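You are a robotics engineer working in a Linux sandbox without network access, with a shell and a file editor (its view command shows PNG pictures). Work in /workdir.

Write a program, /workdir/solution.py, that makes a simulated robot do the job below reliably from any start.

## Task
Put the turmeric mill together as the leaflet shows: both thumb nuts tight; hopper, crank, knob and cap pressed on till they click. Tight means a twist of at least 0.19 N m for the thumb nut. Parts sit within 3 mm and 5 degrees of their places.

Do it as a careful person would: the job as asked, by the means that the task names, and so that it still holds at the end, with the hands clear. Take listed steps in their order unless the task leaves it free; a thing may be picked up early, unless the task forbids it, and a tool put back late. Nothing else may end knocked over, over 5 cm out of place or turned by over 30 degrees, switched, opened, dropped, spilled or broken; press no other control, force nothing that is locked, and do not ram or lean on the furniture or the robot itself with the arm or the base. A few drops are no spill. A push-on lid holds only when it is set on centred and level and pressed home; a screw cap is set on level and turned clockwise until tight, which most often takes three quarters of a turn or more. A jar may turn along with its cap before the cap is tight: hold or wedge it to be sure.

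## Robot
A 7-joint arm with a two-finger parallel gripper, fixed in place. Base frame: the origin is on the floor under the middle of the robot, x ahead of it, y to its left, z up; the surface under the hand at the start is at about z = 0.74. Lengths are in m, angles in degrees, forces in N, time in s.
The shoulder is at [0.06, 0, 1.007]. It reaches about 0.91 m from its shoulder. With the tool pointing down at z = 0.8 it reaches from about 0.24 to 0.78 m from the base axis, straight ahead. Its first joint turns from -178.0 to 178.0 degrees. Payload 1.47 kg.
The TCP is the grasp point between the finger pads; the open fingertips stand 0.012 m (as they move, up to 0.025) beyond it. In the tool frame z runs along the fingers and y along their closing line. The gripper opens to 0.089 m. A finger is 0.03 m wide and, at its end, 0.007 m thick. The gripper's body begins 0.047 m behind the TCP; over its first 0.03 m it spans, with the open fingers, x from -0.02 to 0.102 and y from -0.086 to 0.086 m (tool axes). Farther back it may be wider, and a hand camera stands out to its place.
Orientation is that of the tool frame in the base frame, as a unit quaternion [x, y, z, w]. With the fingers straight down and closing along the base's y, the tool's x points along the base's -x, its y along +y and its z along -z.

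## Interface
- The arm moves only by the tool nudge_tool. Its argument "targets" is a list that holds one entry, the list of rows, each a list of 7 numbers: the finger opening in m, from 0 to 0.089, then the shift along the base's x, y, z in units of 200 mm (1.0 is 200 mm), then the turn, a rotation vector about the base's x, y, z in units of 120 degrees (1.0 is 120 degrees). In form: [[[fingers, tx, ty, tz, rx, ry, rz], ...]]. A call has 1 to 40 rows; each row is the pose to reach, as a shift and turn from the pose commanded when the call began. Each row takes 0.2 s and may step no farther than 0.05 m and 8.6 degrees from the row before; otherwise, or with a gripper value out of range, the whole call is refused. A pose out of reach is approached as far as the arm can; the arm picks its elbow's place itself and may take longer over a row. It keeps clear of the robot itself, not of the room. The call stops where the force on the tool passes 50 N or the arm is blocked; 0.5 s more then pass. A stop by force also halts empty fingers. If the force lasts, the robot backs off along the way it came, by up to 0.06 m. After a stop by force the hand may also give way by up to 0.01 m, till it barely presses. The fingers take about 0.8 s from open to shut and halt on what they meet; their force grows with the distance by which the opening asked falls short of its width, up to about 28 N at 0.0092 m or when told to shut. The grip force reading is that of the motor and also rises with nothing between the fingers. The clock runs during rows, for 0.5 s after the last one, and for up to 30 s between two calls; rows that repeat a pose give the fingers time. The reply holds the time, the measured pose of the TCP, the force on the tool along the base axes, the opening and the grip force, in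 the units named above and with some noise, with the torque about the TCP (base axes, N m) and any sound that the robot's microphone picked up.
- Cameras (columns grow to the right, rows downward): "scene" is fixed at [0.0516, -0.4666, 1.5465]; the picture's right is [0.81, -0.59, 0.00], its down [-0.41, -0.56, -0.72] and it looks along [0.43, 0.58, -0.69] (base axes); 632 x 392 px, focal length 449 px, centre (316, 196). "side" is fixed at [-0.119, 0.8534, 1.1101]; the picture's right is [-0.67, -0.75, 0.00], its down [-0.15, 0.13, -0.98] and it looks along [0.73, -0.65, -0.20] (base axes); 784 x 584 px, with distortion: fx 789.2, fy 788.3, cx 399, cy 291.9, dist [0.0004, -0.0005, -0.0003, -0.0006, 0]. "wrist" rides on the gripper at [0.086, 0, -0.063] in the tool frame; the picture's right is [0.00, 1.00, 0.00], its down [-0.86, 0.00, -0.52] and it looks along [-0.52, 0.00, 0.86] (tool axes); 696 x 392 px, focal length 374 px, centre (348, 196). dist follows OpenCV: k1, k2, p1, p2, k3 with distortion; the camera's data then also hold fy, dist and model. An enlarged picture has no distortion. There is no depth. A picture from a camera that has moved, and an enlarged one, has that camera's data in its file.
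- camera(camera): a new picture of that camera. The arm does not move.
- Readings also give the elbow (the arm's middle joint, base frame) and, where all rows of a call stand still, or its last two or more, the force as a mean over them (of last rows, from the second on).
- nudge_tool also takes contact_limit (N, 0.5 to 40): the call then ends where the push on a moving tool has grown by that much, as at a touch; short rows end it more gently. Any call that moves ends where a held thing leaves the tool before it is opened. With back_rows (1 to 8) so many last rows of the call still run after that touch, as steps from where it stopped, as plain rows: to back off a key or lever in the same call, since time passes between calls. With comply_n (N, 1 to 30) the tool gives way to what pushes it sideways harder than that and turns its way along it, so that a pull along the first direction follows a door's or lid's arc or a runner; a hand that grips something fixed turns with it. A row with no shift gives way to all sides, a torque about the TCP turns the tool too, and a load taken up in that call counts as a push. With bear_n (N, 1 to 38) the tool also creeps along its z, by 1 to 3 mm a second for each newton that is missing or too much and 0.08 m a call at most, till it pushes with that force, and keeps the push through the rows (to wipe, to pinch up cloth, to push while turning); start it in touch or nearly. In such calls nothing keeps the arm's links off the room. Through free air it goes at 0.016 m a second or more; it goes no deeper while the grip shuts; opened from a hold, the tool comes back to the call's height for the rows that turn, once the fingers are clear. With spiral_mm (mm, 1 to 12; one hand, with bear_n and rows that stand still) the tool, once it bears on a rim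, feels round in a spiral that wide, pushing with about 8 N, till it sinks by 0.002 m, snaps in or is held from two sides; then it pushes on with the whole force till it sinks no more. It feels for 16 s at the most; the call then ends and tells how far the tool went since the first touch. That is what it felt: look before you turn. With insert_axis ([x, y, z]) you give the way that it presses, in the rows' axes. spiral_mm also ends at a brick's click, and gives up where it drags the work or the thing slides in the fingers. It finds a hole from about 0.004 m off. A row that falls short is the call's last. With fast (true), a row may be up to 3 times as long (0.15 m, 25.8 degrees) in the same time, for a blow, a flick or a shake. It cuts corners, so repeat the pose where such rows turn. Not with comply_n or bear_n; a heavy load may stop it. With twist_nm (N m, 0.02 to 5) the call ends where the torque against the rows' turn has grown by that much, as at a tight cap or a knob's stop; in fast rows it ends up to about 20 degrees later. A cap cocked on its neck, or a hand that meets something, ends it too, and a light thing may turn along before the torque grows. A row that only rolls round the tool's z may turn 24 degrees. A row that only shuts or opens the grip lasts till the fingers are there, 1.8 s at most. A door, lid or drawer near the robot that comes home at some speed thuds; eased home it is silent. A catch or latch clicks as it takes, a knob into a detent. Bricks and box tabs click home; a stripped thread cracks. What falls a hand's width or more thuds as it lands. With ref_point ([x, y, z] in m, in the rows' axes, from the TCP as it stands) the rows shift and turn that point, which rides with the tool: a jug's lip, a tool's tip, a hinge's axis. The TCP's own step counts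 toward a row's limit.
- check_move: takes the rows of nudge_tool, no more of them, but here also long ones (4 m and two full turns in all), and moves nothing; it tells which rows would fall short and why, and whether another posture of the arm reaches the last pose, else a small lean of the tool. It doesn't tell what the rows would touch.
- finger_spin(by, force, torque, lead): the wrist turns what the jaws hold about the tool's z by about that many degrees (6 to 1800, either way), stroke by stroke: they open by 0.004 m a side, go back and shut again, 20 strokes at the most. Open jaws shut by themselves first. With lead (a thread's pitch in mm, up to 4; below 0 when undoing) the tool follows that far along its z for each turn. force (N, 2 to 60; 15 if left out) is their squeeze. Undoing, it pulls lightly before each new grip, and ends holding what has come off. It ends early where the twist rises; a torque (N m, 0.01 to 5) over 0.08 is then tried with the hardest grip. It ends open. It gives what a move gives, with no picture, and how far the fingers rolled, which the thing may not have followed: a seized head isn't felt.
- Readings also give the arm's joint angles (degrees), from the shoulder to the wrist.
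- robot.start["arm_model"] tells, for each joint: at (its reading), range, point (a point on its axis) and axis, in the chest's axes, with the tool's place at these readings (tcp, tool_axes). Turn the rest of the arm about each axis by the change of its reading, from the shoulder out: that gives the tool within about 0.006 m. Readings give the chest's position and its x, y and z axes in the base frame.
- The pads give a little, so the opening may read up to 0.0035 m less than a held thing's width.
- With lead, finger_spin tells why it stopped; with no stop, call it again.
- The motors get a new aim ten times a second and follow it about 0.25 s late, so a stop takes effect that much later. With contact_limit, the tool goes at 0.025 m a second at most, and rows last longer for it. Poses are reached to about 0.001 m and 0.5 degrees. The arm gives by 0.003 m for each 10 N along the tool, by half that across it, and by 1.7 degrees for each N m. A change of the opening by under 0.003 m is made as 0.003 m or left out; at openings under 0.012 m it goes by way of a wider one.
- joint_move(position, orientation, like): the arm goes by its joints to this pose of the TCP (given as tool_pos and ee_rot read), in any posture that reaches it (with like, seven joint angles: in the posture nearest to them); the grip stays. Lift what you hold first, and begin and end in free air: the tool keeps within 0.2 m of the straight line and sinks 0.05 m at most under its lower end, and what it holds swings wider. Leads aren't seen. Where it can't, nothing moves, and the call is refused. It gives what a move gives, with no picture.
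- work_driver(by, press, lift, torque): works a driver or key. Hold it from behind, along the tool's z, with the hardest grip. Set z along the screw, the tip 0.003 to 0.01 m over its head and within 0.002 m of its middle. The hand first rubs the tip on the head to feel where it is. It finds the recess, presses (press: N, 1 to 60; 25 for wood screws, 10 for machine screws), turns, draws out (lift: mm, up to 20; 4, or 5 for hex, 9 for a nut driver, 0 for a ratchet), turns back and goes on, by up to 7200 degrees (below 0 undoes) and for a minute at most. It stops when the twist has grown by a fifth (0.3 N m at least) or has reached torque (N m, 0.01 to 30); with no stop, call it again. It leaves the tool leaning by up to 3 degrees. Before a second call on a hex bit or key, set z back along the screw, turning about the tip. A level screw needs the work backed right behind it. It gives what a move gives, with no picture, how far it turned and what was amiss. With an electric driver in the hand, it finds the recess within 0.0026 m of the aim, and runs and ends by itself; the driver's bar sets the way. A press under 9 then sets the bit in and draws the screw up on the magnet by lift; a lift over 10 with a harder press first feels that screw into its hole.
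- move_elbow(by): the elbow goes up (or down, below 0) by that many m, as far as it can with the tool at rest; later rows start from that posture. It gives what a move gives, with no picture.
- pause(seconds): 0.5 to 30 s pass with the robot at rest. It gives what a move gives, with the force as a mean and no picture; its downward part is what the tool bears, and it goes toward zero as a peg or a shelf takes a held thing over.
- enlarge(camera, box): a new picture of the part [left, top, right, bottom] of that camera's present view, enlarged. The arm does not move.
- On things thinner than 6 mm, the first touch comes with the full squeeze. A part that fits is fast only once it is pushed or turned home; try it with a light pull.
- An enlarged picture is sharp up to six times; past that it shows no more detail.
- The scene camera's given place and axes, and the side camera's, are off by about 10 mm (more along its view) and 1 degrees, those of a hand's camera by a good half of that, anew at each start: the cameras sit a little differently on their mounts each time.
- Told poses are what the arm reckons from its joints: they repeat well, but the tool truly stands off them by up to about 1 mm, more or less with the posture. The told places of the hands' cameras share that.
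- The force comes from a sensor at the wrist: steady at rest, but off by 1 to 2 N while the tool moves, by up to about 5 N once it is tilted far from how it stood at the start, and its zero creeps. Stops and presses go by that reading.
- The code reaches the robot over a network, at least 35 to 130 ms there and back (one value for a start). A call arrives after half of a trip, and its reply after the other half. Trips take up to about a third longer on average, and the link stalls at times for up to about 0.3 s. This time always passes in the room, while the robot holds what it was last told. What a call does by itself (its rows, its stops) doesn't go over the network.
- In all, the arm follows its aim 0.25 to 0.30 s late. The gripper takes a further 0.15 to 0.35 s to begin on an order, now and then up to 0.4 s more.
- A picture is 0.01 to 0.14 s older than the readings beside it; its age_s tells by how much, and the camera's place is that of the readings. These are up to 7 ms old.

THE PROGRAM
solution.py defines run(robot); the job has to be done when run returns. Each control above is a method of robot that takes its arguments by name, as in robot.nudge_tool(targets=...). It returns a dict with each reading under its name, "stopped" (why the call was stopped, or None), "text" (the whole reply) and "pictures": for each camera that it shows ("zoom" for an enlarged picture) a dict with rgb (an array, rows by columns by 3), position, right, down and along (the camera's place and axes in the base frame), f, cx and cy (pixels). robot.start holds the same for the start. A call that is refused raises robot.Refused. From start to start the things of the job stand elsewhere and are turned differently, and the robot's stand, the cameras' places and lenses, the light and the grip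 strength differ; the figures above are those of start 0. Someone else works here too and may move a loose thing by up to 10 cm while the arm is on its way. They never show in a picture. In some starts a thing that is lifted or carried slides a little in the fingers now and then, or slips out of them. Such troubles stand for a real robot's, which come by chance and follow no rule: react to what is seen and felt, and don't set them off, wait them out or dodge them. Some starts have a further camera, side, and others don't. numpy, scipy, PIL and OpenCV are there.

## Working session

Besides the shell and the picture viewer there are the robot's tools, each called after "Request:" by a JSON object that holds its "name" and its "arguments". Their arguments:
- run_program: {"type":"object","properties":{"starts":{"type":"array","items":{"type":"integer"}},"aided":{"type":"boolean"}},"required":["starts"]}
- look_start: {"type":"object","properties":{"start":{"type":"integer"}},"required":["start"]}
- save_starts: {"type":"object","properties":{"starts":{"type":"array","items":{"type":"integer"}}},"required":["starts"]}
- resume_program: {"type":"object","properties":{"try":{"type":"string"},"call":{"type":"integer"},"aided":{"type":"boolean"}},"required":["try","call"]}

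Start 0 reads:
time_s: 0.0
tool_pos: [0.3109, 0.2632, 1.1538]
ee_rot: [0.001, 1.0, -0.001, 0.001]
wrist_force: [0.0, 0.0, 0.0]
moment: [0.0, 0.0, 0.0]
grip_width: 0.0888
finger_force: 0.2
joint angles: [43.5, -19.7, 2.3, 105.9, 0.6, 93.7, -134.2]
elbow: [0.0231, -0.0331, 1.301]
chest position: [-0.0001, -0.0001, 1.0068]
chest axes: [[1.0, -0.0002, 0.0], [0.0002, 1.0, 0.0], [0.0, 0.0, 1.0]]
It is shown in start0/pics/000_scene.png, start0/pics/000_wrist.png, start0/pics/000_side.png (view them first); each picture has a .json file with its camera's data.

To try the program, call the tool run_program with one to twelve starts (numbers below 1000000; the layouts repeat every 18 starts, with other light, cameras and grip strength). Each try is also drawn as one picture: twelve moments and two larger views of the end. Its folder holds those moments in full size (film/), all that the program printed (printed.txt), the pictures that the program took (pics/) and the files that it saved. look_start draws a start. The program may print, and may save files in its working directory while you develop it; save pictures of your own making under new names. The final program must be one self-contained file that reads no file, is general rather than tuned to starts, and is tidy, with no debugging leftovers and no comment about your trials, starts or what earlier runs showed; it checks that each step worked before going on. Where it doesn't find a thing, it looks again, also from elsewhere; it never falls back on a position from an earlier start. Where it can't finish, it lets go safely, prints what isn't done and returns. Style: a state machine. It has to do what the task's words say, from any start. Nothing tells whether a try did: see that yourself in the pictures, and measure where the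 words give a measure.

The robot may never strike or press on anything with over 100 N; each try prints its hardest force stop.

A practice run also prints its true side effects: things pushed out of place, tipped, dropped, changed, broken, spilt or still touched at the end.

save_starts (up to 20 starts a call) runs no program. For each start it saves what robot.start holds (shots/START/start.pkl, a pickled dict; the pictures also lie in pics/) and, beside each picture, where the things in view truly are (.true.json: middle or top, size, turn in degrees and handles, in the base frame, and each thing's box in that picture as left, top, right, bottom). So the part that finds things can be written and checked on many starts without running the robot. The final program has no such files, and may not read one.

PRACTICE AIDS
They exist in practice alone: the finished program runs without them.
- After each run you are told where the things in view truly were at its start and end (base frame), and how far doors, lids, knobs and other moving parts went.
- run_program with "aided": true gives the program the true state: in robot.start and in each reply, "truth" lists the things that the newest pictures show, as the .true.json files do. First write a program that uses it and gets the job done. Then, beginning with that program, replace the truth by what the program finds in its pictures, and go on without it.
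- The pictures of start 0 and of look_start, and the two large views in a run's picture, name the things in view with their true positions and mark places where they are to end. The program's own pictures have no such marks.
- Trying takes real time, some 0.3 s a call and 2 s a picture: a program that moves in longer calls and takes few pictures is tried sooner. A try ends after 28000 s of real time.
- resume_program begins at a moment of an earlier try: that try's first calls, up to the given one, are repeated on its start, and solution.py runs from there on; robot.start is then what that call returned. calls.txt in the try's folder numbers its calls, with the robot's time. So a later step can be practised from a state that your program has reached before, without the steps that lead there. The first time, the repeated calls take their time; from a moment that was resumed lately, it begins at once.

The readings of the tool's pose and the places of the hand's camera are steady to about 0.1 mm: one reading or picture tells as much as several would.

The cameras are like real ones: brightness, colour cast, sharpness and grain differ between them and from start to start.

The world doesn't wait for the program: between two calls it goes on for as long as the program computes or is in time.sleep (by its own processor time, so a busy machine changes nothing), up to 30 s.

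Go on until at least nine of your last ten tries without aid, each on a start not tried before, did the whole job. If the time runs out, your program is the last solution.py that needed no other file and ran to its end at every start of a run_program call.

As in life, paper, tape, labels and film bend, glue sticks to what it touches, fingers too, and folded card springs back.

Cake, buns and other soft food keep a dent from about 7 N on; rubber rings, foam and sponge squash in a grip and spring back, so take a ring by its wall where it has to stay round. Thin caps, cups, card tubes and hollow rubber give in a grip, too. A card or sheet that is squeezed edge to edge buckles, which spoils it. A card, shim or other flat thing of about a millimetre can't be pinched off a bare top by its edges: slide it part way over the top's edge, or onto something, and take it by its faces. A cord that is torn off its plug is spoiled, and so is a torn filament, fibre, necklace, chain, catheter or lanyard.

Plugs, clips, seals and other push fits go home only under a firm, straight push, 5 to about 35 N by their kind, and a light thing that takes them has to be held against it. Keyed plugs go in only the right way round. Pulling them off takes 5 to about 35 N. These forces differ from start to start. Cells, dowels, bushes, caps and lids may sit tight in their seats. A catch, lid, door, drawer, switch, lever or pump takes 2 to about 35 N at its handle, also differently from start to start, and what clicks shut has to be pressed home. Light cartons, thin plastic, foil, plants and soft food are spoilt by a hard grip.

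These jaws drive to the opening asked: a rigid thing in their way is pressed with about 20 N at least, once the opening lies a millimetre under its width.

```bash
cd /workdir && ls -laR . | head -50 && cat start0/pics/*.json && nproc && free -g && python3 -c "import cv2, scipy, numpy; print(cv2.__version__, scipy.__version__, numpy.__version__)"; python3 --version
```

```text
.:
total 16
drwxr-xr-x  4 agent agent 4096 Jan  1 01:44 .
drwxr-xr-x 22 root  root  4096 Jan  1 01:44 ..
drwxr-xr-x  2 agent agent 4096 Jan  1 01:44 pics
drwxr-xr-x  3 agent agent 4096 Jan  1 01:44 start0

./pics:
total 8
drwxr-xr-x 2 agent agent 4096 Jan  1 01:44 .
drwxr-xr-x 4 agent agent 4096 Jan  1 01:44 ..

./start0:
total 12
drwxr-xr-x 3 agent agent 4096 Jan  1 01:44 .
drwxr-xr-x 4 agent agent 4096 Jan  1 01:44 ..
drwxr-xr-x 2 agent agent 4096 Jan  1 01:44 pics

./start0/pics:
total 1268
drwxr-xr-x 2 agent agent   4096 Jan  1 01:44 .
drwxr-xr-x 3 agent agent   4096 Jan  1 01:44 ..
-rw-r--r-- 1 agent agent    199 Jan  1  1970 000_scene.json
-rw-r--r-- 1 agent agent 342613 Jan  1  1970 000_scene.png
-rw-r--r-- 1 agent agent    279 Jan  1  1970 000_side.json
-rw-r--r-- 1 agent agent 620095 Jan  1  1970 000_side.png
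-rw-r--r-- 1 agent agent    193 Jan  1  1970 000_wrist.json
-rw-r--r-- 1 agent agent 308211 Jan  1  1970 000_wrist.png
{"position": [0.0516, -0.4666, 1.5465], "right": [0.8068, -0.5908, 0.0], "down": [-0.4079, -0.5571, -0.7234], "along": [0.4274, 0.5836, -0.6904], "f": 449.2, "cx": 316.0, "cy": 196.0, "age_s": 0.065}{"position": [-0.119, 0.8534, 1.1101], "right": [-0.6668, -0.7452, 0.0], "down": [-0.1461, 0.1308, -0.9806], "along": [0.7307, -0.6539, -0.1961], "f": 789.2, "cx": 399.0, "cy": 291.9, "fy": 788.3, "dist": [0.0004, -0.0005, -0.0003, -0.0006, 0], "model": "radial", "age_s": 0.094}{"position": [0.2245, 0.2627, 1.2168], "right": [0.0009, 1.0, -0.0019], "down": [0.854, 0.0002, 0.5204], "along": [0.5204, -0.0021, -0.854], "f": 373.8, "cx": 348.0, "cy": 196.0, "age_s": 0.07}2
               total        used        free      shared  buff/cache   available
Mem:               3           0           3           0           0           3
Swap:              0           0           0
4.12.0 1.16.1 2.3.5
Python 3.13.15
```

View /workdir/start0/pics/000_scene.png

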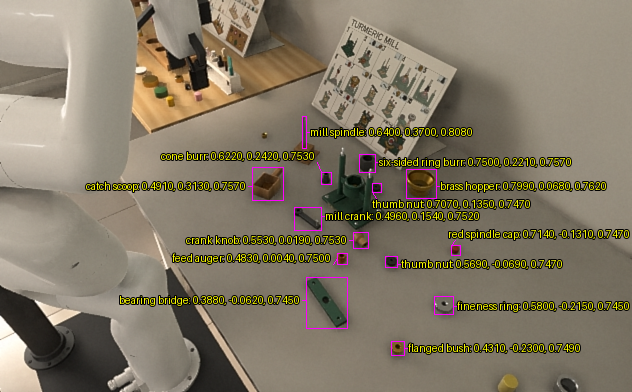

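View /workdir/start0/pics/000_wrist.png

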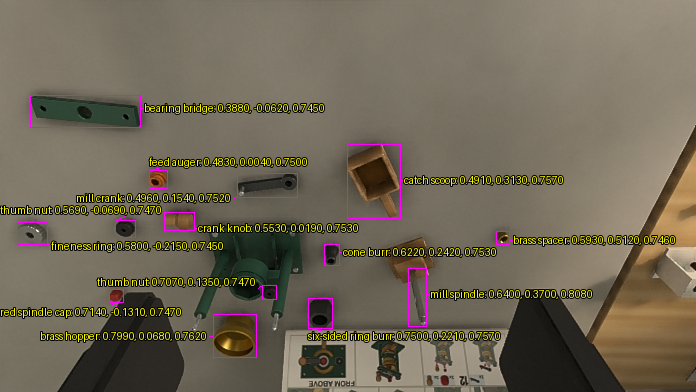

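View /workdir/start0/pics/000_side.png

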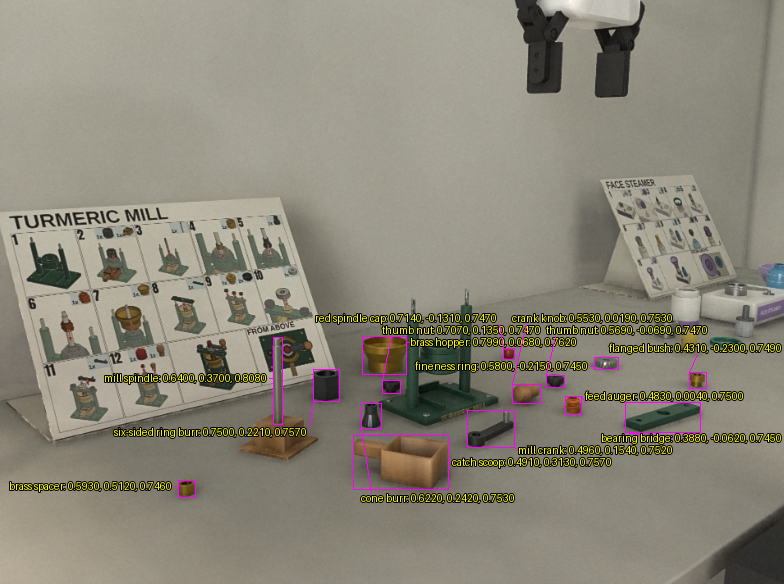

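Request:
{"name": "save_starts", "arguments": {"starts": [0,1,2,3,4,5,6,7,8,9,10,11,12,13,14,15,16,17]}}

```text
shots/0: start.pkl, pics/000_scene.true.json, pics/000_wrist.true.json, pics/000_side.true.json
shots/1: start.pkl, pics/000_scene.true.json, pics/000_wrist.true.json, pics/000_side.true.json
shots/2: start.pkl, pics/000_scene.true.json, pics/000_wrist.true.json, pics/000_side.true.json
shots/3: start.pkl, pics/000_scene.true.json, pics/000_wrist.true.json, pics/000_side.true.json
shots/4: start.pkl, pics/000_scene.true.json, pics/000_wrist.true.json, pics/000_side.true.json
shots/5: start.pkl, pics/000_scene.true.json, pics/000_wrist.true.json, pics/000_side.true.json
shots/6: start.pkl, pics/000_scene.true.json, pics/000_wrist.true.json, pics/000_side.true.json
shots/7: start.pkl, pics/000_scene.true.json, pics/000_wrist.true.json, pics/000_side.true.json
shots/8: start.pkl, pics/000_scene.true.json, pics/000_wrist.true.json, pics/000_side.true.json
shots/9: start.pkl, pics/000_scene.true.json, pics/000_wrist.true.json, pics/000_side.true.json
shots/10: start.pkl, pics/000_scene.true.json, pics/000_wrist.true.json, pics/000_side.true.json
shots/11: start.pkl, pics/000_scene.true.json, pics/000_wrist.true.json, pics/000_side.true.json
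shots/12: start.pkl, pics/000_scene.true.json, pics/000_wrist.true.json, pics/000_side.true.json
shots/13: start.pkl, pics/000_scene.true.json, pics/000_wrist.true.json, pics/000_side.true.json
shots/14: start.pkl, pics/000_scene.true.json, pics/000_wrist.true.json, pics/000_side.true.json
shots/15: start.pkl, pics/000_scene.true.json, pics/000_wrist.true.json, pics/000_side.true.json
shots/16: start.pkl, pics/000_scene.true.json, pics/000_wrist.true.json, pics/000_side.true.json
shots/17: start.pkl, pics/000_scene.true.json, pics/000_wrist.true.json, pics/000_side.true.json
```

```bash
cd /workdir && ls -R shots | head -40; cat shots/0/pics/*scene.true.json
```

```text
shots:
0
1
10
11
12
13
14
15
16
17
2
3
4
5
6
7
8
9

shots/0:
pics
start.pkl

shots/0/pics:
000_scene.json
000_scene.png
000_scene.true.json
000_side.json
000_side.png
000_side.true.json
000_wrist.json
000_wrist.png
000_wrist.true.json

shots/1:
pics
start.pkl

shots/1/pics:
{"time_s": 0.0, "things": [{"name": "catch scoop", "centre": [0.491, 0.313, 0.757], "size": [0.052, 0.102, 0.034], "yaw": 116.0, "tilt": 0, "foot_top_z": [0.74, 0.774], "box": [252, 167, 283, 200]}, {"name": "six-sided ring burr", "centre": [0.75, 0.221, 0.757], "size": [0.036, 0.042, 0.034], "yaw": 54.0, "tilt": 0, "foot_top_z": [0.74, 0.774], "box": [359, 154, 375, 172]}, {"name": "mill spindle", "centre": [0.64, 0.37, 0.808], "size": [0.01, 0.01, 0.129], "yaw": -66.0, "tilt": 0, "foot_top_z": [0.744, 0.873], "box": [302, 116, 306, 148]}, {"name": "brass spacer", "centre": [0.593, 0.512, 0.746], "size": [0.016, 0.016, 0.012], "yaw": -42.0, "tilt": 0, "foot_top_z": [0.74, 0.752]}, {"name": "cone burr", "centre": [0.622, 0.242, 0.753], "size": [0.025, 0.025, 0.027], "yaw": 93.0, "tilt": 0, "foot_top_z": [0.74, 0.767], "box": [321, 172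, 331, 184]}, {"name": "feed auger", "centre": [0.483, 0.004, 0.75], "size": [0.021, 0.021, 0.02], "yaw": 173.0, "tilt": 0, "foot_top_z": [0.74, 0.76], "box": [337, 253, 347, 264]}, {"name": "bearing bridge", "centre": [0.388, -0.062, 0.745], "size": [0.124, 0.026, 0.01], "yaw": 84.0, "tilt": 0, "foot_top_z": [0.74, 0.75], "box": [306, 277, 347, 328]}, {"name": "flanged bush", "centre": [0.431, -0.23, 0.749], "size": [0.023, 0.023, 0.018], "yaw": 44.0, "tilt": 0, "foot_top_z": [0.74, 0.758], "box": [391, 341, 404, 355]}, {"name": "fineness ring", "centre": [0.58, -0.215, 0.745], "size": [0.036, 0.036, 0.011], "yaw": 170.0, "tilt": 0, "foot_top_z": [0.74, 0.751], "box": [434, 296, 453, 314]}, {"name": "brass hopper", "centre": [0.799, 0.068, 0.762], "size": [0.074, 0.074, 0.044], "yaw": 54.0, "tilt": 0, "foot_top_z": [0.74, 0.784], "box": [406, 169, 436, 198]}, {"name": "thumb nut", "centre": [0.707, 0.135, 0.747], "size": [0.026, 0.026, 0.014], "yaw": -96.0, "tilt": 0, "foot_top_z": [0.74, 0.754], "box": [372, 183, 381, 192]}, {"name": "thumb nut", "centre": [0.569, -0.069, 0.747], "size": [0.026, 0.026, 0.014], "yaw": 69.0, "tilt": 0, "foot_top_z": [0.74, 0.754], "box": [385, 256, 397, 267]}, {"name": "mill crank", "centre": [0.496, 0.154, 0.752], "size": [0.085, 0.022, 0.024], "yaw": -82.0, "tilt": 0, "foot_top_z": [0.74, 0.764], "box": [294, 207, 321, 230]}, {"name": "crank knob", "centre": [0.553, 0.019, 0.753], "size": [0.026, 0.026, 0.038], "yaw": -95.0, "tilt": 90, "foot_top_z": [0.74, 0.766], "box": [353, 232, 368, 248]}, {"name": "red spindle cap", "centre": [0.714, -0.131, 0.747], "size": [0.018, 0.018, 0.015], "yaw": 6.0, "tilt": 0, "foot_top_z": [0.74, 0.755], "box": [451, 245, 460, 255]}]}
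```

```bash
cd /workdir && python3 - <<'E'
import json,pickle,glob
for s in range(18):
    th={}
    for c in ['scene','wrist','side']:
        try: d=json.load(open(f'shots/{s}/pics/000_{c}.true.json'))
        except Exception as e: print(e); continue
        for t in d['things']:
            th[(t['name'],tuple(t['centre']))]=t
        if len(d.keys())>2: print(d.keys())
    st=pickle.load(open(f'shots/{s}/start.pkl','rb'))
    print('---',s,st['tool_pos'],st['ee_rot'],st.get('chest position'), list(st['pictures']))
    for k,t in sorted(th.items()):
        print('  ',t['name'],t['centre'],t['size'],t['yaw'],t['tilt'],t['foot_top_z'], {k:v for k,v in t.items() if k not in ('name','centre','size','yaw','tilt','foot_top_z','box')} or '')
print({k:v for k,v in st.items() if k!='pictures'})
E
```

```text
--- 0 [0.3109, 0.2632, 1.1538] [0.001, 1.0, -0.001, 0.001] [-0.0001, -0.0001, 1.0068] ['scene', 'wrist', 'side']
   bearing bridge [0.388, -0.062, 0.745] [0.124, 0.026, 0.01] 84.0 0 [0.74, 0.75] 
   brass hopper [0.799, 0.068, 0.762] [0.074, 0.074, 0.044] 54.0 0 [0.74, 0.784] 
   brass spacer [0.593, 0.512, 0.746] [0.016, 0.016, 0.012] -42.0 0 [0.74, 0.752] 
   catch scoop [0.491, 0.313, 0.757] [0.052, 0.102, 0.034] 116.0 0 [0.74, 0.774] 
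   cone burr [0.622, 0.242, 0.753] [0.025, 0.025, 0.027] 93.0 0 [0.74, 0.767] 
   crank knob [0.553, 0.019, 0.753] [0.026, 0.026, 0.038] -95.0 90 [0.74, 0.766] 
   feed auger [0.483, 0.004, 0.75] [0.021, 0.021, 0.02] 173.0 0 [0.74, 0.76] 
   fineness ring [0.58, -0.215, 0.745] [0.036, 0.036, 0.011] 170.0 0 [0.74, 0.751] 
   flanged bush [0.431, -0.23, 0.749] [0.023, 0.023, 0.018] 44.0 0 [0.74, 0.758] 
   mill crank [0.496, 0.154, 0.752] [0.085, 0.022, 0.024] -82.0 0 [0.74, 0.764] 
   mill spindle [0.64, 0.37, 0.808] [0.01, 0.01, 0.129] -66.0 0 [0.744, 0.873] 
   red spindle cap [0.714, -0.131, 0.747] [0.018, 0.018, 0.015] 6.0 0 [0.74, 0.755] 
   six-sided ring burr [0.75, 0.221, 0.757] [0.036, 0.042, 0.034] 54.0 0 [0.74, 0.774] 
   thumb nut [0.569, -0.069, 0.747] [0.026, 0.026, 0.014] 69.0 0 [0.74, 0.754] 
   thumb nut [0.707, 0.135, 0.747] [0.026, 0.026, 0.014] -96.0 0 [0.74, 0.754] 
--- 1 [0.4174, 0.1042, 1.1571] [0.0, 1.0, 0.0, 0.0] [0.0, 0.0001, 1.007] ['scene', 'wrist', 'side']
   bearing bridge [0.719, 0.175, 0.745] [0.124, 0.026, 0.01] -110.0 0 [0.74, 0.75] 
   brass hopper [0.56, -0.188, 0.762] [0.074, 0.074, 0.044] -81.0 0 [0.74, 0.784] 
   brass spacer [0.537, 0.423, 0.746] [0.016, 0.016, 0.012] -18.0 0 [0.74, 0.752] 
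   catch scoop [0.43, 0.236, 0.757] [0.052, 0.102, 0.034] -81.0 0 [0.74, 0.774] 
   cone burr [0.684, 0.451, 0.753] [0.025, 0.025, 0.027] 15.0 0 [0.74, 0.767] 
   crank knob [0.438, -0.166, 0.753] [0.026, 0.026, 0.038] 24.0 90 [0.74, 0.766] 
   feed auger [0.48, 0.407, 0.75] [0.021, 0.021, 0.02] -21.0 0 [0.74, 0.76] 
   fineness ring [0.387, 0.101, 0.745] [0.036, 0.036, 0.011] 87.0 0 [0.74, 0.751] 
   flanged bush [0.52, 0.139, 0.749] [0.023, 0.023, 0.018] 36.0 0 [0.74, 0.758] 
   mill crank [0.526, -0.089, 0.752] [0.085, 0.022, 0.024] 159.0 0 [0.74, 0.764] 
   mill spindle [0.681, 0.337, 0.808] [0.01, 0.01, 0.129] -74.0 0 [0.744, 0.873] 
   red spindle cap [0.735, -0.032, 0.747] [0.018, 0.018, 0.015] -173.0 0 [0.74, 0.755] 
   six-sided ring burr [0.526, 0.56, 0.757] [0.036, 0.042, 0.034] 14.0 0 [0.74, 0.774] 
   thumb nut [0.735, -0.077, 0.747] [0.026, 0.026, 0.014] 2.0 0 [0.74, 0.754] 
   thumb nut [0.763, -0.263, 0.747] [0.026, 0.026, 0.014] -156.0 0 [0.74, 0.754] 
--- 2 [0.3884, -0.0396, 1.0831] [0.001, 1.0, 0.0, 0.001] [0.0, -0.0002, 1.0068] ['scene', 'wrist', 'side']
   bearing bridge [0.554, -0.328, 0.745] [0.124, 0.026, 0.01] -31.0 0 [0.74, 0.75] 
   brass hopper [0.549, -0.164, 0.762] [0.074, 0.074, 0.044] -10.0 0 [0.74, 0.784] 
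   brass spacer [0.749, 0.37, 0.746] [0.016, 0.016, 0.012] 42.0 0 [0.74, 0.752] 
   catch scoop [0.71, 0.231, 0.757] [0.052, 0.102, 0.034] 73.0 0 [0.74, 0.774] 
   cone burr [0.553, 0.371, 0.753] [0.025, 0.025, 0.027] 151.0 0 [0.74, 0.767] 
   crank knob [0.737, -0.212, 0.753] [0.026, 0.026, 0.038] 32.0 90 [0.74, 0.766] 
   feed auger [0.532, 0.101, 0.75] [0.021, 0.021, 0.02] 14.0 0 [0.74, 0.76] 
   fineness ring [0.67, -0.352, 0.745] [0.036, 0.036, 0.011] 146.0 0 [0.74, 0.751] 
   flanged bush [0.485, 0.107, 0.749] [0.023, 0.023, 0.018] -61.0 0 [0.74, 0.758] 
   mill crank [0.672, -0.06, 0.752] [0.085, 0.022, 0.024] -61.0 0 [0.74, 0.764] 
   mill spindle [0.648, 0.345, 0.808] [0.01, 0.01, 0.129] -90.0 0 [0.744, 0.873] 
   red spindle cap [0.531, 0.036, 0.747] [0.018, 0.018, 0.015] 0.0 0 [0.74, 0.755] 
   six-sided ring burr [0.592, 0.187, 0.757] [0.036, 0.042, 0.034] 41.0 0 [0.74, 0.774] 
   thumb nut [0.416, 0.033, 0.747] [0.026, 0.026, 0.014] 33.0 0 [0.74, 0.754] 
   thumb nut [0.453, -0.241, 0.747] [0.026, 0.026, 0.014] -95.0 0 [0.74, 0.754] 
--- 3 [0.3667, 0.1373, 1.1475] [0.001, 1.0, 0.0, 0.0] [0.0001, 0.0001, 1.007] ['scene', 'wrist', 'side']
   bearing bridge [0.653, -0.267, 0.745] [0.124, 0.026, 0.01] -127.0 0 [0.74, 0.75] 
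   brass hopper [0.747, -0.041, 0.762] [0.074, 0.074, 0.044] 20.0 0 [0.74, 0.784] 
   brass spacer [0.65, 0.327, 0.746] [0.016, 0.016, 0.012] 138.0 0 [0.74, 0.752] 
   catch scoop [0.534, 0.09, 0.757] [0.052, 0.102, 0.034] 178.0 0 [0.74, 0.774] 
   cone burr [0.381, 0.024, 0.753] [0.025, 0.025, 0.027] 98.0 0 [0.74, 0.767] 
   crank knob [0.52, -0.11, 0.753] [0.026, 0.026, 0.038] 169.0 90 [0.74, 0.766] 
   feed auger [0.466, 0.325, 0.75] [0.021, 0.021, 0.02] 126.0 0 [0.74, 0.76] 
   fineness ring [0.748, -0.295, 0.745] [0.036, 0.036, 0.011] 40.0 0 [0.74, 0.751] 
   flanged bush [0.452, -0.099, 0.749] [0.023, 0.023, 0.018] 87.0 0 [0.74, 0.758] 
   mill crank [0.837, -0.308, 0.752] [0.085, 0.022, 0.024] 63.0 0 [0.74, 0.764] 
   mill spindle [0.561, 0.231, 0.808] [0.01, 0.01, 0.129] -107.0 0 [0.744, 0.873] 
   red spindle cap [0.804, -0.239, 0.747] [0.018, 0.018, 0.015] -174.0 0 [0.74, 0.755] 
   six-sided ring burr [0.67, 0.091, 0.757] [0.036, 0.042, 0.034] 92.0 0 [0.74, 0.774] 
   thumb nut [0.551, -0.357, 0.747] [0.026, 0.026, 0.014] 150.0 0 [0.74, 0.754] 
   thumb nut [0.566, -0.2, 0.747] [0.026, 0.026, 0.014] -137.0 0 [0.74, 0.754] 
--- 4 [0.4095, 0.1459, 1.1282] [0.001, 1.0, 0.0, 0.0] [-0.0, 0.0, 1.0071] ['scene', 'wrist', 'side']
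   bearing bridge [0.851, -0.293, 0.745] [0.124, 0.026, 0.01] -47.0 0 [0.74, 0.75] 
   brass hopper [0.393, 0.158, 0.762] [0.074, 0.074, 0.044] -131.0 0 [0.74, 0.784] 
   brass spacer [0.462, 0.244, 0.746] [0.016, 0.016, 0.012] -83.0 0 [0.74, 0.752] 
   catch scoop [0.717, 0.229, 0.757] [0.052, 0.102, 0.034] 151.0 0 [0.74, 0.774] 
   cone burr [0.451, 0.297, 0.753] [0.025, 0.025, 0.027] -2.0 0 [0.74, 0.767] 
   crank knob [0.564, -0.036, 0.753] [0.026, 0.026, 0.038] -161.0 90 [0.74, 0.766] 
   feed auger [0.624, -0.041, 0.75] [0.021, 0.021, 0.02] -71.0 0 [0.74, 0.76] 
   fineness ring [0.644, -0.128, 0.745] [0.036, 0.036, 0.011] 57.0 0 [0.74, 0.751] 
   flanged bush [0.459, -0.15, 0.749] [0.023, 0.023, 0.018] 167.0 0 [0.74, 0.758] 
   mill crank [0.503, -0.072, 0.752] [0.085, 0.022, 0.024] -90.0 0 [0.74, 0.764] 
   mill spindle [0.667, 0.39, 0.808] [0.01, 0.01, 0.129] -85.0 0 [0.744, 0.873] 
   red spindle cap [0.618, -0.197, 0.747] [0.018, 0.018, 0.015] -65.0 0 [0.74, 0.755] 
   six-sided ring burr [0.607, 0.204, 0.757] [0.036, 0.042, 0.034] 146.0 0 [0.74, 0.774] 
   thumb nut [0.639, -0.339, 0.747] [0.026, 0.026, 0.014] -22.0 0 [0.74, 0.754] 
   thumb nut [0.727, 0.111, 0.747] [0.026, 0.026, 0.014] 177.0 0 [0.74, 0.754] 
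--- 5 [0.4736, -0.1323, 1.0915] [0.0, 1.0, 0.0, 0.0] [-0.0001, -0.0001, 1.007] ['scene', 'wrist', 'side']
   bearing bridge [0.498, -0.248, 0.745] [0.124, 0.026, 0.01] 65.0 0 [0.74, 0.75] 
   brass hopper [0.767, -0.393, 0.762] [0.074, 0.074, 0.044] -8.0 0 [0.74, 0.784] 
   brass spacer [0.694, 0.202, 0.746] [0.016, 0.016, 0.012] -8.0 0 [0.74, 0.752] 
   catch scoop [0.556, 0.185, 0.757] [0.052, 0.102, 0.034] 114.0 0 [0.74, 0.774] 
   cone burr [0.705, 0.285, 0.753] [0.025, 0.025, 0.027] 64.0 0 [0.74, 0.767] 
   crank knob [0.642, -0.347, 0.753] [0.026, 0.026, 0.038] -106.0 90 [0.74, 0.766] 
   feed auger [0.702, 0.072, 0.75] [0.021, 0.021, 0.02] 151.0 0 [0.74, 0.76] 
   fineness ring [0.625, -0.113, 0.745] [0.036, 0.036, 0.011] -65.0 0 [0.74, 0.751] 
   flanged bush [0.506, 0.061, 0.749] [0.023, 0.023, 0.018] 40.0 0 [0.74, 0.758] 
   mill crank [0.773, -0.003, 0.752] [0.085, 0.022, 0.024] 84.0 0 [0.74, 0.764] 
   mill spindle [0.554, 0.32, 0.808] [0.01, 0.01, 0.129] -78.0 0 [0.744, 0.873] 
   red spindle cap [0.691, -0.257, 0.747] [0.018, 0.018, 0.015] 122.0 0 [0.74, 0.755] 
   six-sided ring burr [0.435, 0.008, 0.757] [0.036, 0.042, 0.034] 66.0 0 [0.74, 0.774] 
   thumb nut [0.697, 0.15, 0.747] [0.026, 0.026, 0.014] 142.0 0 [0.74, 0.754] 
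   thumb nut [0.709, -0.006, 0.747] [0.026, 0.026, 0.014] -170.0 0 [0.74, 0.754] 
--- 6 [0.3288, 0.2102, 1.1385] [0.0, 1.0, -0.001, 0.0] [0.0, 0.0001, 1.007] ['scene', 'wrist', 'side']
   bearing bridge [0.517, -0.065, 0.745] [0.124, 0.026, 0.01] -81.0 0 [0.74, 0.75] 
   brass hopper [0.881, -0.098, 0.762] [0.074, 0.074, 0.044] -23.0 0 [0.74, 0.784] 
   brass spacer [0.703, 0.277, 0.746] [0.016, 0.016, 0.012] -159.0 0 [0.74, 0.752] 
   catch scoop [0.456, 0.073, 0.757] [0.052, 0.102, 0.034] 59.0 0 [0.74, 0.774] 
   cone burr [0.574, 0.432, 0.753] [0.025, 0.025, 0.027] -135.0 0 [0.74, 0.767] 
   crank knob [0.709, -0.32, 0.753] [0.026, 0.026, 0.038] -29.0 90 [0.74, 0.766] 
   feed auger [0.728, 0.164, 0.75] [0.021, 0.021, 0.02] -99.0 0 [0.74, 0.76] 
   fineness ring [0.683, -0.437, 0.745] [0.036, 0.036, 0.011] -76.0 0 [0.74, 0.751] 
   flanged bush [0.707, -0.147, 0.749] [0.023, 0.023, 0.018] -80.0 0 [0.74, 0.758] 
   mill crank [0.633, -0.145, 0.752] [0.085, 0.022, 0.024] 81.0 0 [0.74, 0.764] 
   mill spindle [0.644, 0.194, 0.808] [0.01, 0.01, 0.129] -97.0 0 [0.744, 0.873] 
   red spindle cap [0.429, -0.164, 0.747] [0.018, 0.018, 0.015] -123.0 0 [0.74, 0.755] 
   six-sided ring burr [0.629, 0.327, 0.757] [0.036, 0.042, 0.034] -42.0 0 [0.74, 0.774] 
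   thumb nut [0.769, -0.238, 0.747] [0.026, 0.026, 0.014] 152.0 0 [0.74, 0.754] 
   thumb nut [0.893, -0.223, 0.747] [0.026, 0.026, 0.014] 53.0 0 [0.74, 0.754] 
--- 7 [0.3799, 0.3551, 1.1186] [0.0, 1.0, 0.0, 0.0] [-0.0001, 0.0002, 1.0071] ['scene', 'wrist', 'side']
   bearing bridge [0.671, 0.242, 0.745] [0.124, 0.026, 0.01] 96.0 0 [0.74, 0.75] 
   brass hopper [0.556, -0.163, 0.762] [0.074, 0.074, 0.044] 111.0 0 [0.74, 0.784] 
   brass spacer [0.31, 0.258, 0.746] [0.016, 0.016, 0.012] 126.0 0 [0.74, 0.752] 
   catch scoop [0.445, 0.01, 0.757] [0.052, 0.102, 0.034] 115.0 0 [0.74, 0.774] 
   cone burr [0.465, 0.298, 0.753] [0.025, 0.025, 0.027] -156.0 0 [0.74, 0.767] 
   crank knob [0.42, -0.092, 0.753] [0.026, 0.026, 0.038] -47.0 90 [0.74, 0.766] 
   feed auger [0.595, 0.554, 0.75] [0.021, 0.021, 0.02] 166.0 0 [0.74, 0.76] 
   fineness ring [0.568, -0.252, 0.745] [0.036, 0.036, 0.011] -66.0 0 [0.74, 0.751] 
   flanged bush [0.712, -0.231, 0.749] [0.023, 0.023, 0.018] 87.0 0 [0.74, 0.758] 
   mill crank [0.437, -0.333, 0.752] [0.085, 0.022, 0.024] -55.0 0 [0.74, 0.764] 
   mill spindle [0.572, 0.381, 0.808] [0.01, 0.01, 0.129] -72.0 0 [0.744, 0.873] 
   red spindle cap [0.887, -0.127, 0.747] [0.018, 0.018, 0.015] 109.0 0 [0.74, 0.755] 
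   six-sided ring burr [0.606, -0.061, 0.757] [0.036, 0.042, 0.034] 78.0 0 [0.74, 0.774] 
   spindle holder [0.572, 0.381, 0.755] [0.068, 0.068, 0.03] -72.0 0 [0.74, 0.77] 
   thumb nut [0.415, 0.228, 0.747] [0.026, 0.026, 0.014] -5.0 0 [0.74, 0.754] 
   thumb nut [0.544, -0.312, 0.747] [0.026, 0.026, 0.014] 5.0 0 [0.74, 0.754] 
--- 8 [0.3903, 0.1016, 1.0536] [-0.002, 1.0, -0.002, 0.001] [0.0, -0.0001, 1.0071] ['scene', 'wrist', 'side']
   bearing bridge [0.353, -0.281, 0.745] [0.124, 0.026, 0.01] -133.0 0 [0.74, 0.75] 
   brass hopper [0.698, -0.184, 0.762] [0.074, 0.074, 0.044] -169.0 0 [0.74, 0.784] 
   brass spacer [0.438, 0.327, 0.746] [0.016, 0.016, 0.012] 101.0 0 [0.74, 0.752] 
   catch scoop [0.493, 0.454, 0.757] [0.052, 0.102, 0.034] -28.0 0 [0.74, 0.774] 
   cone burr [0.481, 0.136, 0.753] [0.025, 0.025, 0.027] -134.0 0 [0.74, 0.767] 
   crank knob [0.376, -0.089, 0.753] [0.026, 0.026, 0.038] 61.0 90 [0.74, 0.766] 
   feed auger [0.378, 0.206, 0.75] [0.021, 0.021, 0.02] 58.0 0 [0.74, 0.76] 
   fineness ring [0.496, -0.01, 0.745] [0.036, 0.036, 0.011] -175.0 0 [0.74, 0.751] 
   flanged bush [0.525, -0.257, 0.749] [0.023, 0.023, 0.018] -84.0 0 [0.74, 0.758] 
   mill crank [0.457, 0.072, 0.752] [0.085, 0.022, 0.024] 14.0 0 [0.74, 0.764] 
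   mill spindle [0.527, 0.319, 0.808] [0.01, 0.01, 0.129] -121.0 0 [0.744, 0.873] 
   red spindle cap [0.517, -0.108, 0.747] [0.018, 0.018, 0.015] -161.0 0 [0.74, 0.755] 
   six-sided ring burr [0.693, 0.475, 0.757] [0.036, 0.042, 0.034] 171.0 0 [0.74, 0.774] 
   spindle holder [0.527, 0.319, 0.755] [0.068, 0.068, 0.03] -121.0 0 [0.74, 0.77] 
   thumb nut [0.643, -0.072, 0.747] [0.026, 0.026, 0.014] -172.0 0 [0.74, 0.754] 
   thumb nut [0.705, 0.147, 0.747] [0.026, 0.026, 0.014] 124.0 0 [0.74, 0.754] 
--- 9 [0.4366, -0.1815, 1.0742] [-0.001, 1.0, 0.0, 0.001] [-0.0001, -0.0001, 1.0069] ['scene', 'wrist', 'side']
   bearing bridge [0.759, -0.136, 0.745] [0.124, 0.026, 0.01] -100.0 0 [0.74, 0.75] 
   brass hopper [0.724, -0.323, 0.762] [0.074, 0.074, 0.044] -177.0 0 [0.74, 0.784] 
   brass spacer [0.494, 0.296, 0.746] [0.016, 0.016, 0.012] 11.0 0 [0.74, 0.752] 
   catch scoop [0.531, 0.39, 0.757] [0.052, 0.102, 0.034] 42.0 0 [0.74, 0.774] 
   cone burr [0.486, 0.209, 0.753] [0.025, 0.025, 0.027] 86.0 0 [0.74, 0.767] 
   crank knob [0.599, -0.348, 0.753] [0.026, 0.026, 0.038] -11.0 90 [0.74, 0.766] 
   feed auger [0.67, 0.172, 0.75] [0.021, 0.021, 0.02] 172.0 0 [0.74, 0.76] 
   fineness ring [0.391, 0.073, 0.745] [0.036, 0.036, 0.011] 73.0 0 [0.74, 0.751] 
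   flanged bush [0.554, -0.127, 0.749] [0.023, 0.023, 0.018] 70.0 0 [0.74, 0.758] 
   lemon scent wick [0.538, -0.45, 0.758] [0.025, 0.025, 0.036] -90.0 0 [0.74, 0.776] 
   mill crank [0.484, 0.109, 0.752] [0.085, 0.022, 0.024] 137.0 0 [0.74, 0.764] 
   mill spindle [0.691, 0.378, 0.808] [0.01, 0.01, 0.129] -63.0 0 [0.744, 0.873] 
   red spindle cap [0.575, -0.277, 0.747] [0.018, 0.018, 0.015] 39.0 0 [0.74, 0.755] 
   six-sided ring burr [0.579, 0.568, 0.757] [0.036, 0.042, 0.034] 111.0 0 [0.74, 0.774] 
   thumb nut [0.657, -0.147, 0.747] [0.026, 0.026, 0.014] 94.0 0 [0.74, 0.754] 
   thumb nut [0.707, 0.093, 0.747] [0.026, 0.026, 0.014] -123.0 0 [0.74, 0.754] 
--- 10 [0.441, 0.0799, 1.0823] [0.001, 1.0, 0.0, 0.0] [-0.0, 0.0001, 1.0071] ['scene', 'wrist', 'side']
   bearing bridge [0.4, -0.411, 0.745] [0.124, 0.026, 0.01] 103.0 0 [0.74, 0.75] 
   brass hopper [0.64, -0.446, 0.762] [0.074, 0.074, 0.044] -155.0 0 [0.74, 0.784] 
   brass spacer [0.529, 0.179, 0.746] [0.016, 0.016, 0.012] 2.0 0 [0.74, 0.752] 
   catch scoop [0.554, 0.329, 0.757] [0.052, 0.102, 0.034] 78.0 0 [0.74, 0.774] 
   cone burr [0.683, 0.124, 0.753] [0.025, 0.025, 0.027] 117.0 0 [0.74, 0.767] 
   crank knob [0.561, -0.153, 0.753] [0.026, 0.026, 0.038] -5.0 90 [0.74, 0.766] 
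   feed auger [0.664, 0.202, 0.75] [0.021, 0.021, 0.02] 67.0 0 [0.74, 0.76] 
   fineness ring [0.511, -0.263, 0.745] [0.036, 0.036, 0.011] -166.0 0 [0.74, 0.751] 
   flanged bush [0.71, -0.168, 0.749] [0.023, 0.023, 0.018] -165.0 0 [0.74, 0.758] 
   mill crank [0.415, -0.138, 0.752] [0.085, 0.022, 0.024] 81.0 0 [0.74, 0.764] 
   mill spindle [0.589, 0.109, 0.808] [0.01, 0.01, 0.129] -82.0 0 [0.744, 0.873] 
   red spindle cap [0.728, 0.015, 0.747] [0.018, 0.018, 0.015] 5.0 0 [0.74, 0.755] 
   six-sided ring burr [0.436, 0.009, 0.757] [0.036, 0.042, 0.034] 116.0 0 [0.74, 0.774] 
   spindle holder [0.589, 0.109, 0.755] [0.068, 0.068, 0.03] -82.0 0 [0.74, 0.77] 
   thumb nut [0.794, -0.27, 0.747] [0.026, 0.026, 0.014] -30.0 0 [0.74, 0.754] 
   thumb nut [0.796, -0.073, 0.747] [0.026, 0.026, 0.014] -128.0 0 [0.74, 0.754] 
--- 11 [0.3864, 0.0663, 1.1062] [0.001, 1.0, 0.001, -0.001] [0.0001, -0.0001, 1.0069] ['scene', 'wrist', 'side']
   bearing bridge [0.48, -0.238, 0.745] [0.124, 0.026, 0.01] 153.0 0 [0.74, 0.75] 
   brass hopper [0.655, -0.118, 0.762] [0.074, 0.074, 0.044] 44.0 0 [0.74, 0.784] 
   brass spacer [0.694, 0.465, 0.746] [0.016, 0.016, 0.012] -133.0 0 [0.74, 0.752] 
   catch scoop [0.537, 0.351, 0.757] [0.052, 0.102, 0.034] -49.0 0 [0.74, 0.774] 
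   cone burr [0.431, 0.252, 0.753] [0.025, 0.025, 0.027] 117.0 0 [0.74, 0.767] 
   crank knob [0.492, -0.065, 0.753] [0.026, 0.026, 0.038] -151.0 90 [0.74, 0.766] 
   feed auger [0.777, 0.181, 0.75] [0.021, 0.021, 0.02] 109.0 0 [0.74, 0.76] 
   fineness ring [0.543, -0.367, 0.745] [0.036, 0.036, 0.011] 61.0 0 [0.74, 0.751] 
   flanged bush [0.445, -0.006, 0.749] [0.023, 0.023, 0.018] 96.0 0 [0.74, 0.758] 
   mill crank [0.478, 0.047, 0.752] [0.085, 0.022, 0.024] -8.0 0 [0.74, 0.764] 
   mill spindle [0.671, 0.305, 0.808] [0.01, 0.01, 0.129] -57.0 0 [0.744, 0.873] 
   red spindle cap [0.67, -0.264, 0.747] [0.018, 0.018, 0.015] 79.0 0 [0.74, 0.755] 
   six-sided ring burr [0.371, 0.237, 0.757] [0.036, 0.042, 0.034] -47.0 0 [0.74, 0.774] 
   thumb nut [0.514, -0.005, 0.747] [0.026, 0.026, 0.014] -176.0 0 [0.74, 0.754] 
   thumb nut [0.78, -0.18, 0.747] [0.026, 0.026, 0.014] -119.0 0 [0.74, 0.754] 
--- 12 [0.4001, -0.0937, 1.134] [0.0, 1.0, 0.0, 0.0] [-0.0001, -0.0001, 1.0069] ['scene', 'wrist', 'side']
   bearing bridge [0.46, 0.074, 0.745] [0.124, 0.026, 0.01] -42.0 0 [0.74, 0.75] 
   brass hopper [0.766, 0.048, 0.762] [0.074, 0.074, 0.044] -103.0 0 [0.74, 0.784] 
   brass spacer [0.482, 0.34, 0.746] [0.016, 0.016, 0.012] -81.0 0 [0.74, 0.752] 
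   catch scoop [0.469, 0.484, 0.757] [0.052, 0.102, 0.034] -49.0 0 [0.74, 0.774] 
   cone burr [0.71, 0.131, 0.753] [0.025, 0.025, 0.027] -74.0 0 [0.74, 0.767] 
   crank knob [0.785, -0.064, 0.753] [0.026, 0.026, 0.038] -56.0 90 [0.74, 0.766] 
   feed auger [0.562, 0.447, 0.75] [0.021, 0.021, 0.02] -42.0 0 [0.74, 0.76] 
   fineness ring [0.478, -0.136, 0.745] [0.036, 0.036, 0.011] -23.0 0 [0.74, 0.751] 
   flanged bush [0.537, -0.031, 0.749] [0.023, 0.023, 0.018] 121.0 0 [0.74, 0.758] 
   mill crank [0.674, -0.174, 0.752] [0.085, 0.022, 0.024] 24.0 0 [0.74, 0.764] 
   mill spindle [0.687, 0.285, 0.808] [0.01, 0.01, 0.129] -74.0 0 [0.744, 0.873] 
   red spindle cap [0.759, -0.142, 0.747] [0.018, 0.018, 0.015] 153.0 0 [0.74, 0.755] 
   six-sided ring burr [0.684, 0.387, 0.757] [0.036, 0.042, 0.034] 37.0 0 [0.74, 0.774] 
   thumb nut [0.538, 0.232, 0.747] [0.026, 0.026, 0.014] 66.0 0 [0.74, 0.754] 
   thumb nut [0.555, -0.127, 0.747] [0.026, 0.026, 0.014] 41.0 0 [0.74, 0.754] 
--- 13 [0.4167, -0.0019, 1.1552] [0.0, 1.0, 0.0, 0.001] [0.0, -0.0, 1.0072] ['scene', 'wrist', 'side']
   bearing bridge [0.634, -0.306, 0.745] [0.124, 0.026, 0.01] 118.0 0 [0.74, 0.75] 
   brass hopper [0.494, -0.098, 0.762] [0.074, 0.074, 0.044] 15.0 0 [0.74, 0.784] 
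   brass spacer [0.652, 0.164, 0.746] [0.016, 0.016, 0.012] -45.0 0 [0.74, 0.752] 
   catch scoop [0.585, 0.337, 0.757] [0.052, 0.102, 0.034] -94.0 0 [0.74, 0.774] 
   cone burr [0.699, 0.368, 0.753] [0.025, 0.025, 0.027] 112.0 0 [0.74, 0.767] 
   crank knob [0.622, -0.426, 0.753] [0.026, 0.026, 0.038] -10.0 90 [0.74, 0.766] 
   feed auger [0.565, 0.024, 0.75] [0.021, 0.021, 0.02] 8.0 0 [0.74, 0.76] 
   fineness ring [0.847, -0.171, 0.745] [0.036, 0.036, 0.011] -110.0 0 [0.74, 0.751] 
   flanged bush [0.797, -0.015, 0.749] [0.023, 0.023, 0.018] 155.0 0 [0.74, 0.758] 
   mill crank [0.668, -0.127, 0.752] [0.085, 0.022, 0.024] 78.0 0 [0.74, 0.764] 
   mill spindle [0.73, 0.274, 0.808] [0.01, 0.01, 0.129] -85.0 0 [0.744, 0.873] 
   red spindle cap [0.422, -0.218, 0.747] [0.018, 0.018, 0.015] -74.0 0 [0.74, 0.755] 
   six-sided ring burr [0.437, 0.397, 0.757] [0.036, 0.042, 0.034] 160.0 0 [0.74, 0.774] 
   thumb nut [0.582, -0.099, 0.747] [0.026, 0.026, 0.014] 48.0 0 [0.74, 0.754] 
   thumb nut [0.784, 0.07, 0.747] [0.026, 0.026, 0.014] 125.0 0 [0.74, 0.754] 
--- 14 [0.3695, -0.001, 1.1323] [0.001, 1.0, 0.001, 0.0] [-0.0, -0.0001, 1.0069] ['scene', 'wrist', 'side']
   bearing bridge [0.721, -0.313, 0.745] [0.124, 0.026, 0.01] 51.0 0 [0.74, 0.75] 
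   brass hopper [0.531, -0.161, 0.762] [0.074, 0.074, 0.044] -52.0 0 [0.74, 0.784] 
   brass spacer [0.595, 0.409, 0.746] [0.016, 0.016, 0.012] 53.0 0 [0.74, 0.752] 
   catch scoop [0.49, 0.404, 0.757] [0.052, 0.102, 0.034] -176.0 0 [0.74, 0.774] 
   cone burr [0.715, 0.28, 0.753] [0.025, 0.025, 0.027] 13.0 0 [0.74, 0.767] 
   crank knob [0.665, -0.038, 0.753] [0.026, 0.026, 0.038] 91.0 90 [0.74, 0.766] 
   feed auger [0.53, 0.299, 0.75] [0.021, 0.021, 0.02] 3.0 0 [0.74, 0.76] 
   fineness ring [0.464, -0.004, 0.745] [0.036, 0.036, 0.011] 31.0 0 [0.74, 0.751] 
   flanged bush [0.532, 0.072, 0.749] [0.023, 0.023, 0.018] 12.0 0 [0.74, 0.758] 
   mill crank [0.757, -0.032, 0.752] [0.085, 0.022, 0.024] 84.0 0 [0.74, 0.764] 
   mill spindle [0.681, 0.439, 0.808] [0.01, 0.01, 0.129] -84.0 0 [0.744, 0.873] 
   red spindle cap [0.462, -0.282, 0.747] [0.018, 0.018, 0.015] 153.0 0 [0.74, 0.755] 
   six-sided ring burr [0.451, 0.249, 0.757] [0.036, 0.042, 0.034] -149.0 0 [0.74, 0.774] 
   thumb nut [0.41, 0.099, 0.747] [0.026, 0.026, 0.014] -69.0 0 [0.74, 0.754] 
   thumb nut [0.723, 0.09, 0.747] [0.026, 0.026, 0.014] -20.0 0 [0.74, 0.754] 
--- 15 [0.393, 0.1413, 1.1477] [0.0, 1.0, 0.0, 0.0] [-0.0, -0.0002, 1.0069] ['scene', 'wrist', 'side']
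   bearing bridge [0.498, 0.032, 0.745] [0.124, 0.026, 0.01] -168.0 0 [0.74, 0.75] 
   brass hopper [0.775, 0.231, 0.762] [0.074, 0.074, 0.044] 89.0 0 [0.74, 0.784] 
   brass spacer [0.542, 0.453, 0.746] [0.016, 0.016, 0.012] 65.0 0 [0.74, 0.752] 
   catch scoop [0.679, 0.02, 0.757] [0.052, 0.102, 0.034] 29.0 0 [0.74, 0.774] 
   cone burr [0.72, 0.384, 0.753] [0.025, 0.025, 0.027] 72.0 0 [0.74, 0.767] 
   crank knob [0.701, -0.15, 0.753] [0.026, 0.026, 0.038] -82.0 90 [0.74, 0.766] 
   feed auger [0.49, 0.243, 0.75] [0.021, 0.021, 0.02] -5.0 0 [0.74, 0.76] 
   fineness ring [0.574, -0.103, 0.745] [0.036, 0.036, 0.011] -115.0 0 [0.74, 0.751] 
   flanged bush [0.549, 0.109, 0.749] [0.023, 0.023, 0.018] -80.0 0 [0.74, 0.758] 
   mill crank [0.395, 0.159, 0.752] [0.085, 0.022, 0.024] 140.0 0 [0.74, 0.764] 
   mill spindle [0.667, 0.481, 0.808] [0.01, 0.01, 0.129] -115.0 0 [0.744, 0.873] 
   red spindle cap [0.493, -0.131, 0.747] [0.018, 0.018, 0.015] -170.0 0 [0.74, 0.755] 
   six-sided ring burr [0.649, 0.367, 0.757] [0.036, 0.042, 0.034] -83.0 0 [0.74, 0.774] 
   thumb nut [0.516, -0.244, 0.747] [0.026, 0.026, 0.014] -87.0 0 [0.74, 0.754] 
   thumb nut [0.566, 0.197, 0.747] [0.026, 0.026, 0.014] 81.0 0 [0.74, 0.754] 
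--- 16 [0.3746, 0.0152, 1.1209] [0.002, 1.0, 0.0, 0.0] [0.0001, -0.0, 1.0072] ['scene', 'wrist', 'side']
   bearing bridge [0.532, -0.246, 0.745] [0.124, 0.026, 0.01] -53.0 0 [0.74, 0.75] 
   brass hopper [0.741, 0.005, 0.762] [0.074, 0.074, 0.044] 129.0 0 [0.74, 0.784] 
   brass spacer [0.53, 0.308, 0.746] [0.016, 0.016, 0.012] 39.0 0 [0.74, 0.752] 
   catch scoop [0.631, 0.24, 0.757] [0.052, 0.102, 0.034] 22.0 0 [0.74, 0.774] 
   cone burr [0.701, 0.089, 0.753] [0.025, 0.025, 0.027] -105.0 0 [0.74, 0.767] 
   crank knob [0.631, -0.125, 0.753] [0.026, 0.026, 0.038] -59.0 90 [0.74, 0.766] 
   feed auger [0.471, -0.01, 0.75] [0.021, 0.021, 0.02] -122.0 0 [0.74, 0.76] 
   fineness ring [0.759, -0.245, 0.745] [0.036, 0.036, 0.011] -171.0 0 [0.74, 0.751] 
   flanged bush [0.494, -0.081, 0.749] [0.023, 0.023, 0.018] -18.0 0 [0.74, 0.758] 
   mill crank [0.724, -0.463, 0.752] [0.085, 0.022, 0.024] 13.0 0 [0.74, 0.764] 
   mill spindle [0.74, 0.285, 0.808] [0.01, 0.01, 0.129] -84.0 0 [0.744, 0.873] 
   red spindle cap [0.72, -0.141, 0.747] [0.018, 0.018, 0.015] -135.0 0 [0.74, 0.755] 
   six-sided ring burr [0.433, 0.081, 0.757] [0.036, 0.042, 0.034] -32.0 0 [0.74, 0.774] 
   thumb nut [0.408, -0.239, 0.747] [0.026, 0.026, 0.014] -66.0 0 [0.74, 0.754] 
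   thumb nut [0.811, -0.283, 0.747] [0.026, 0.026, 0.014] -3.0 0 [0.74, 0.754] 
--- 17 [0.3861, 0.2549, 1.1055] [0.0, 1.0, 0.0, 0.0] [0.0001, -0.0, 1.0069] ['scene', 'wrist', 'side']
   bearing bridge [0.58, -0.251, 0.745] [0.124, 0.026, 0.01] -10.0 0 [0.74, 0.75] 
   brass hopper [0.799, -0.087, 0.762] [0.074, 0.074, 0.044] -180.0 0 [0.74, 0.784] 
   brass spacer [0.388, 0.167, 0.746] [0.016, 0.016, 0.012] 10.0 0 [0.74, 0.752] 
   catch scoop [0.705, 0.108, 0.757] [0.052, 0.102, 0.034] -77.0 0 [0.74, 0.774] 
   cone burr [0.648, 0.206, 0.753] [0.025, 0.025, 0.027] 137.0 0 [0.74, 0.767] 
   crank knob [0.457, -0.217, 0.753] [0.026, 0.026, 0.038] 134.0 90 [0.74, 0.766] 
   feed auger [0.497, 0.059, 0.75] [0.021, 0.021, 0.02] 131.0 0 [0.74, 0.76] 
   fineness ring [0.68, -0.158, 0.745] [0.036, 0.036, 0.011] -106.0 0 [0.74, 0.751] 
   flanged bush [0.646, -0.374, 0.749] [0.023, 0.023, 0.018] 10.0 0 [0.74, 0.758] 
   mill crank [0.771, 0.011, 0.752] [0.085, 0.022, 0.024] 41.0 0 [0.74, 0.764] 
   mill spindle [0.548, 0.327, 0.808] [0.01, 0.01, 0.129] -111.0 0 [0.744, 0.873] 
   red spindle cap [0.605, -0.083, 0.747] [0.018, 0.018, 0.015] 83.0 0 [0.74, 0.755] 
   six-sided ring burr [0.578, 0.162, 0.757] [0.036, 0.042, 0.034] 31.0 0 [0.74, 0.774] 
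   spindle holder [0.548, 0.327, 0.755] [0.068, 0.068, 0.03] -111.0 0 [0.74, 0.77] 
   thumb nut [0.503, 0.142, 0.747] [0.026, 0.026, 0.014] 86.0 0 [0.74, 0.754] 
   thumb nut [0.552, -0.063, 0.747] [0.026, 0.026, 0.014] 22.0 0 [0.74, 0.754] 
{'stopped': None, 'text': 'time_s: 0.0\ntool_pos: [0.3861, 0.2549, 1.1055]\nee_rot: [0.0, 1.0, 0.0, 0.0]\nwrist_force: [0.0, 0.0, 0.0]\nmoment: [0.0, 0.0, 0.0]\ngrip_width: 0.0888\nfinger_force: 0.2\njoint angles: [41.1, -12.1, -2.7, 107.0, -0.6, 85.1, -141.5]\nelbow: [0.054, -0.0089, 1.3039]\nchest position: [0.0001, -0.0, 1.0069]\nchest axes: [[1.0, -0.0002, 0.0], [0.0002, 1.0, 0.0], [0.0, 0.0, 1.0]]', 'time_s': 0.0, 'tool_pos': [0.3861, 0.2549, 1.1055], 'ee_rot': [0.0, 1.0, 0.0, 0.0], 'wrist_force': [0.0, 0.0, 0.0], 'moment': [0.0, 0.0, 0.0], 'grip_width': 0.0888, 'finger_force': 0.2, 'joint angles': [41.1, -12.1, -2.7, 107.0, -0.6, 85.1, -141.5], 'elbow': [0.054, -0.0089, 1.3039], 'chest position': [0.0001, -0.0, 1.0069], 'chest axes': [[1.0, -0.0002, 0.0], [0.0002, 1.0, 0.0], [0.0, 0.0, 1.0]], 'arm_model': {'at': [41.11, -12.09, -2.71, 106.97, -0.57, 85.12, -141.45], 'range': [[-175.0, 175.0], [-116.0, 118.0], [-175.0, 175.0], [-3.0, 181.0], [-175.0, 175.0], [-95.0, 178.0], [-175.0, 175.0]], 'point': [[0.06, 0.0, 0.0], [0.06, 0.0, 0.0], [0.0138, -0.0403, 0.2865], [0.054, -0.0085, 0.2975], [0.3267, 0.2075, 0.3455], [0.3267, 0.2075, 0.3455], [0.3862, 0.2548, 0.2484]], 'axis': [[0.0, 0.0, 1.0], [-0.6576, 0.7534, 0.0], [-0.1577, -0.1377, 0.9778], [-0.622, 0.783, 0.0099], [0.7796, 0.6204, -0.0854], [-0.6227, 0.7825, 0.0], [-0.0003, -0.0002, -1.0]], 'slides': [False, False, False, False, False, False, False], 'tcp': [0.3861, 0.2548, 0.0986], 'tool_axes': [[-1.0, 0.0006, 0.0003], [0.0006, 1.0, -0.0002], [-0.0003, -0.0002, -1.0]]}}
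```

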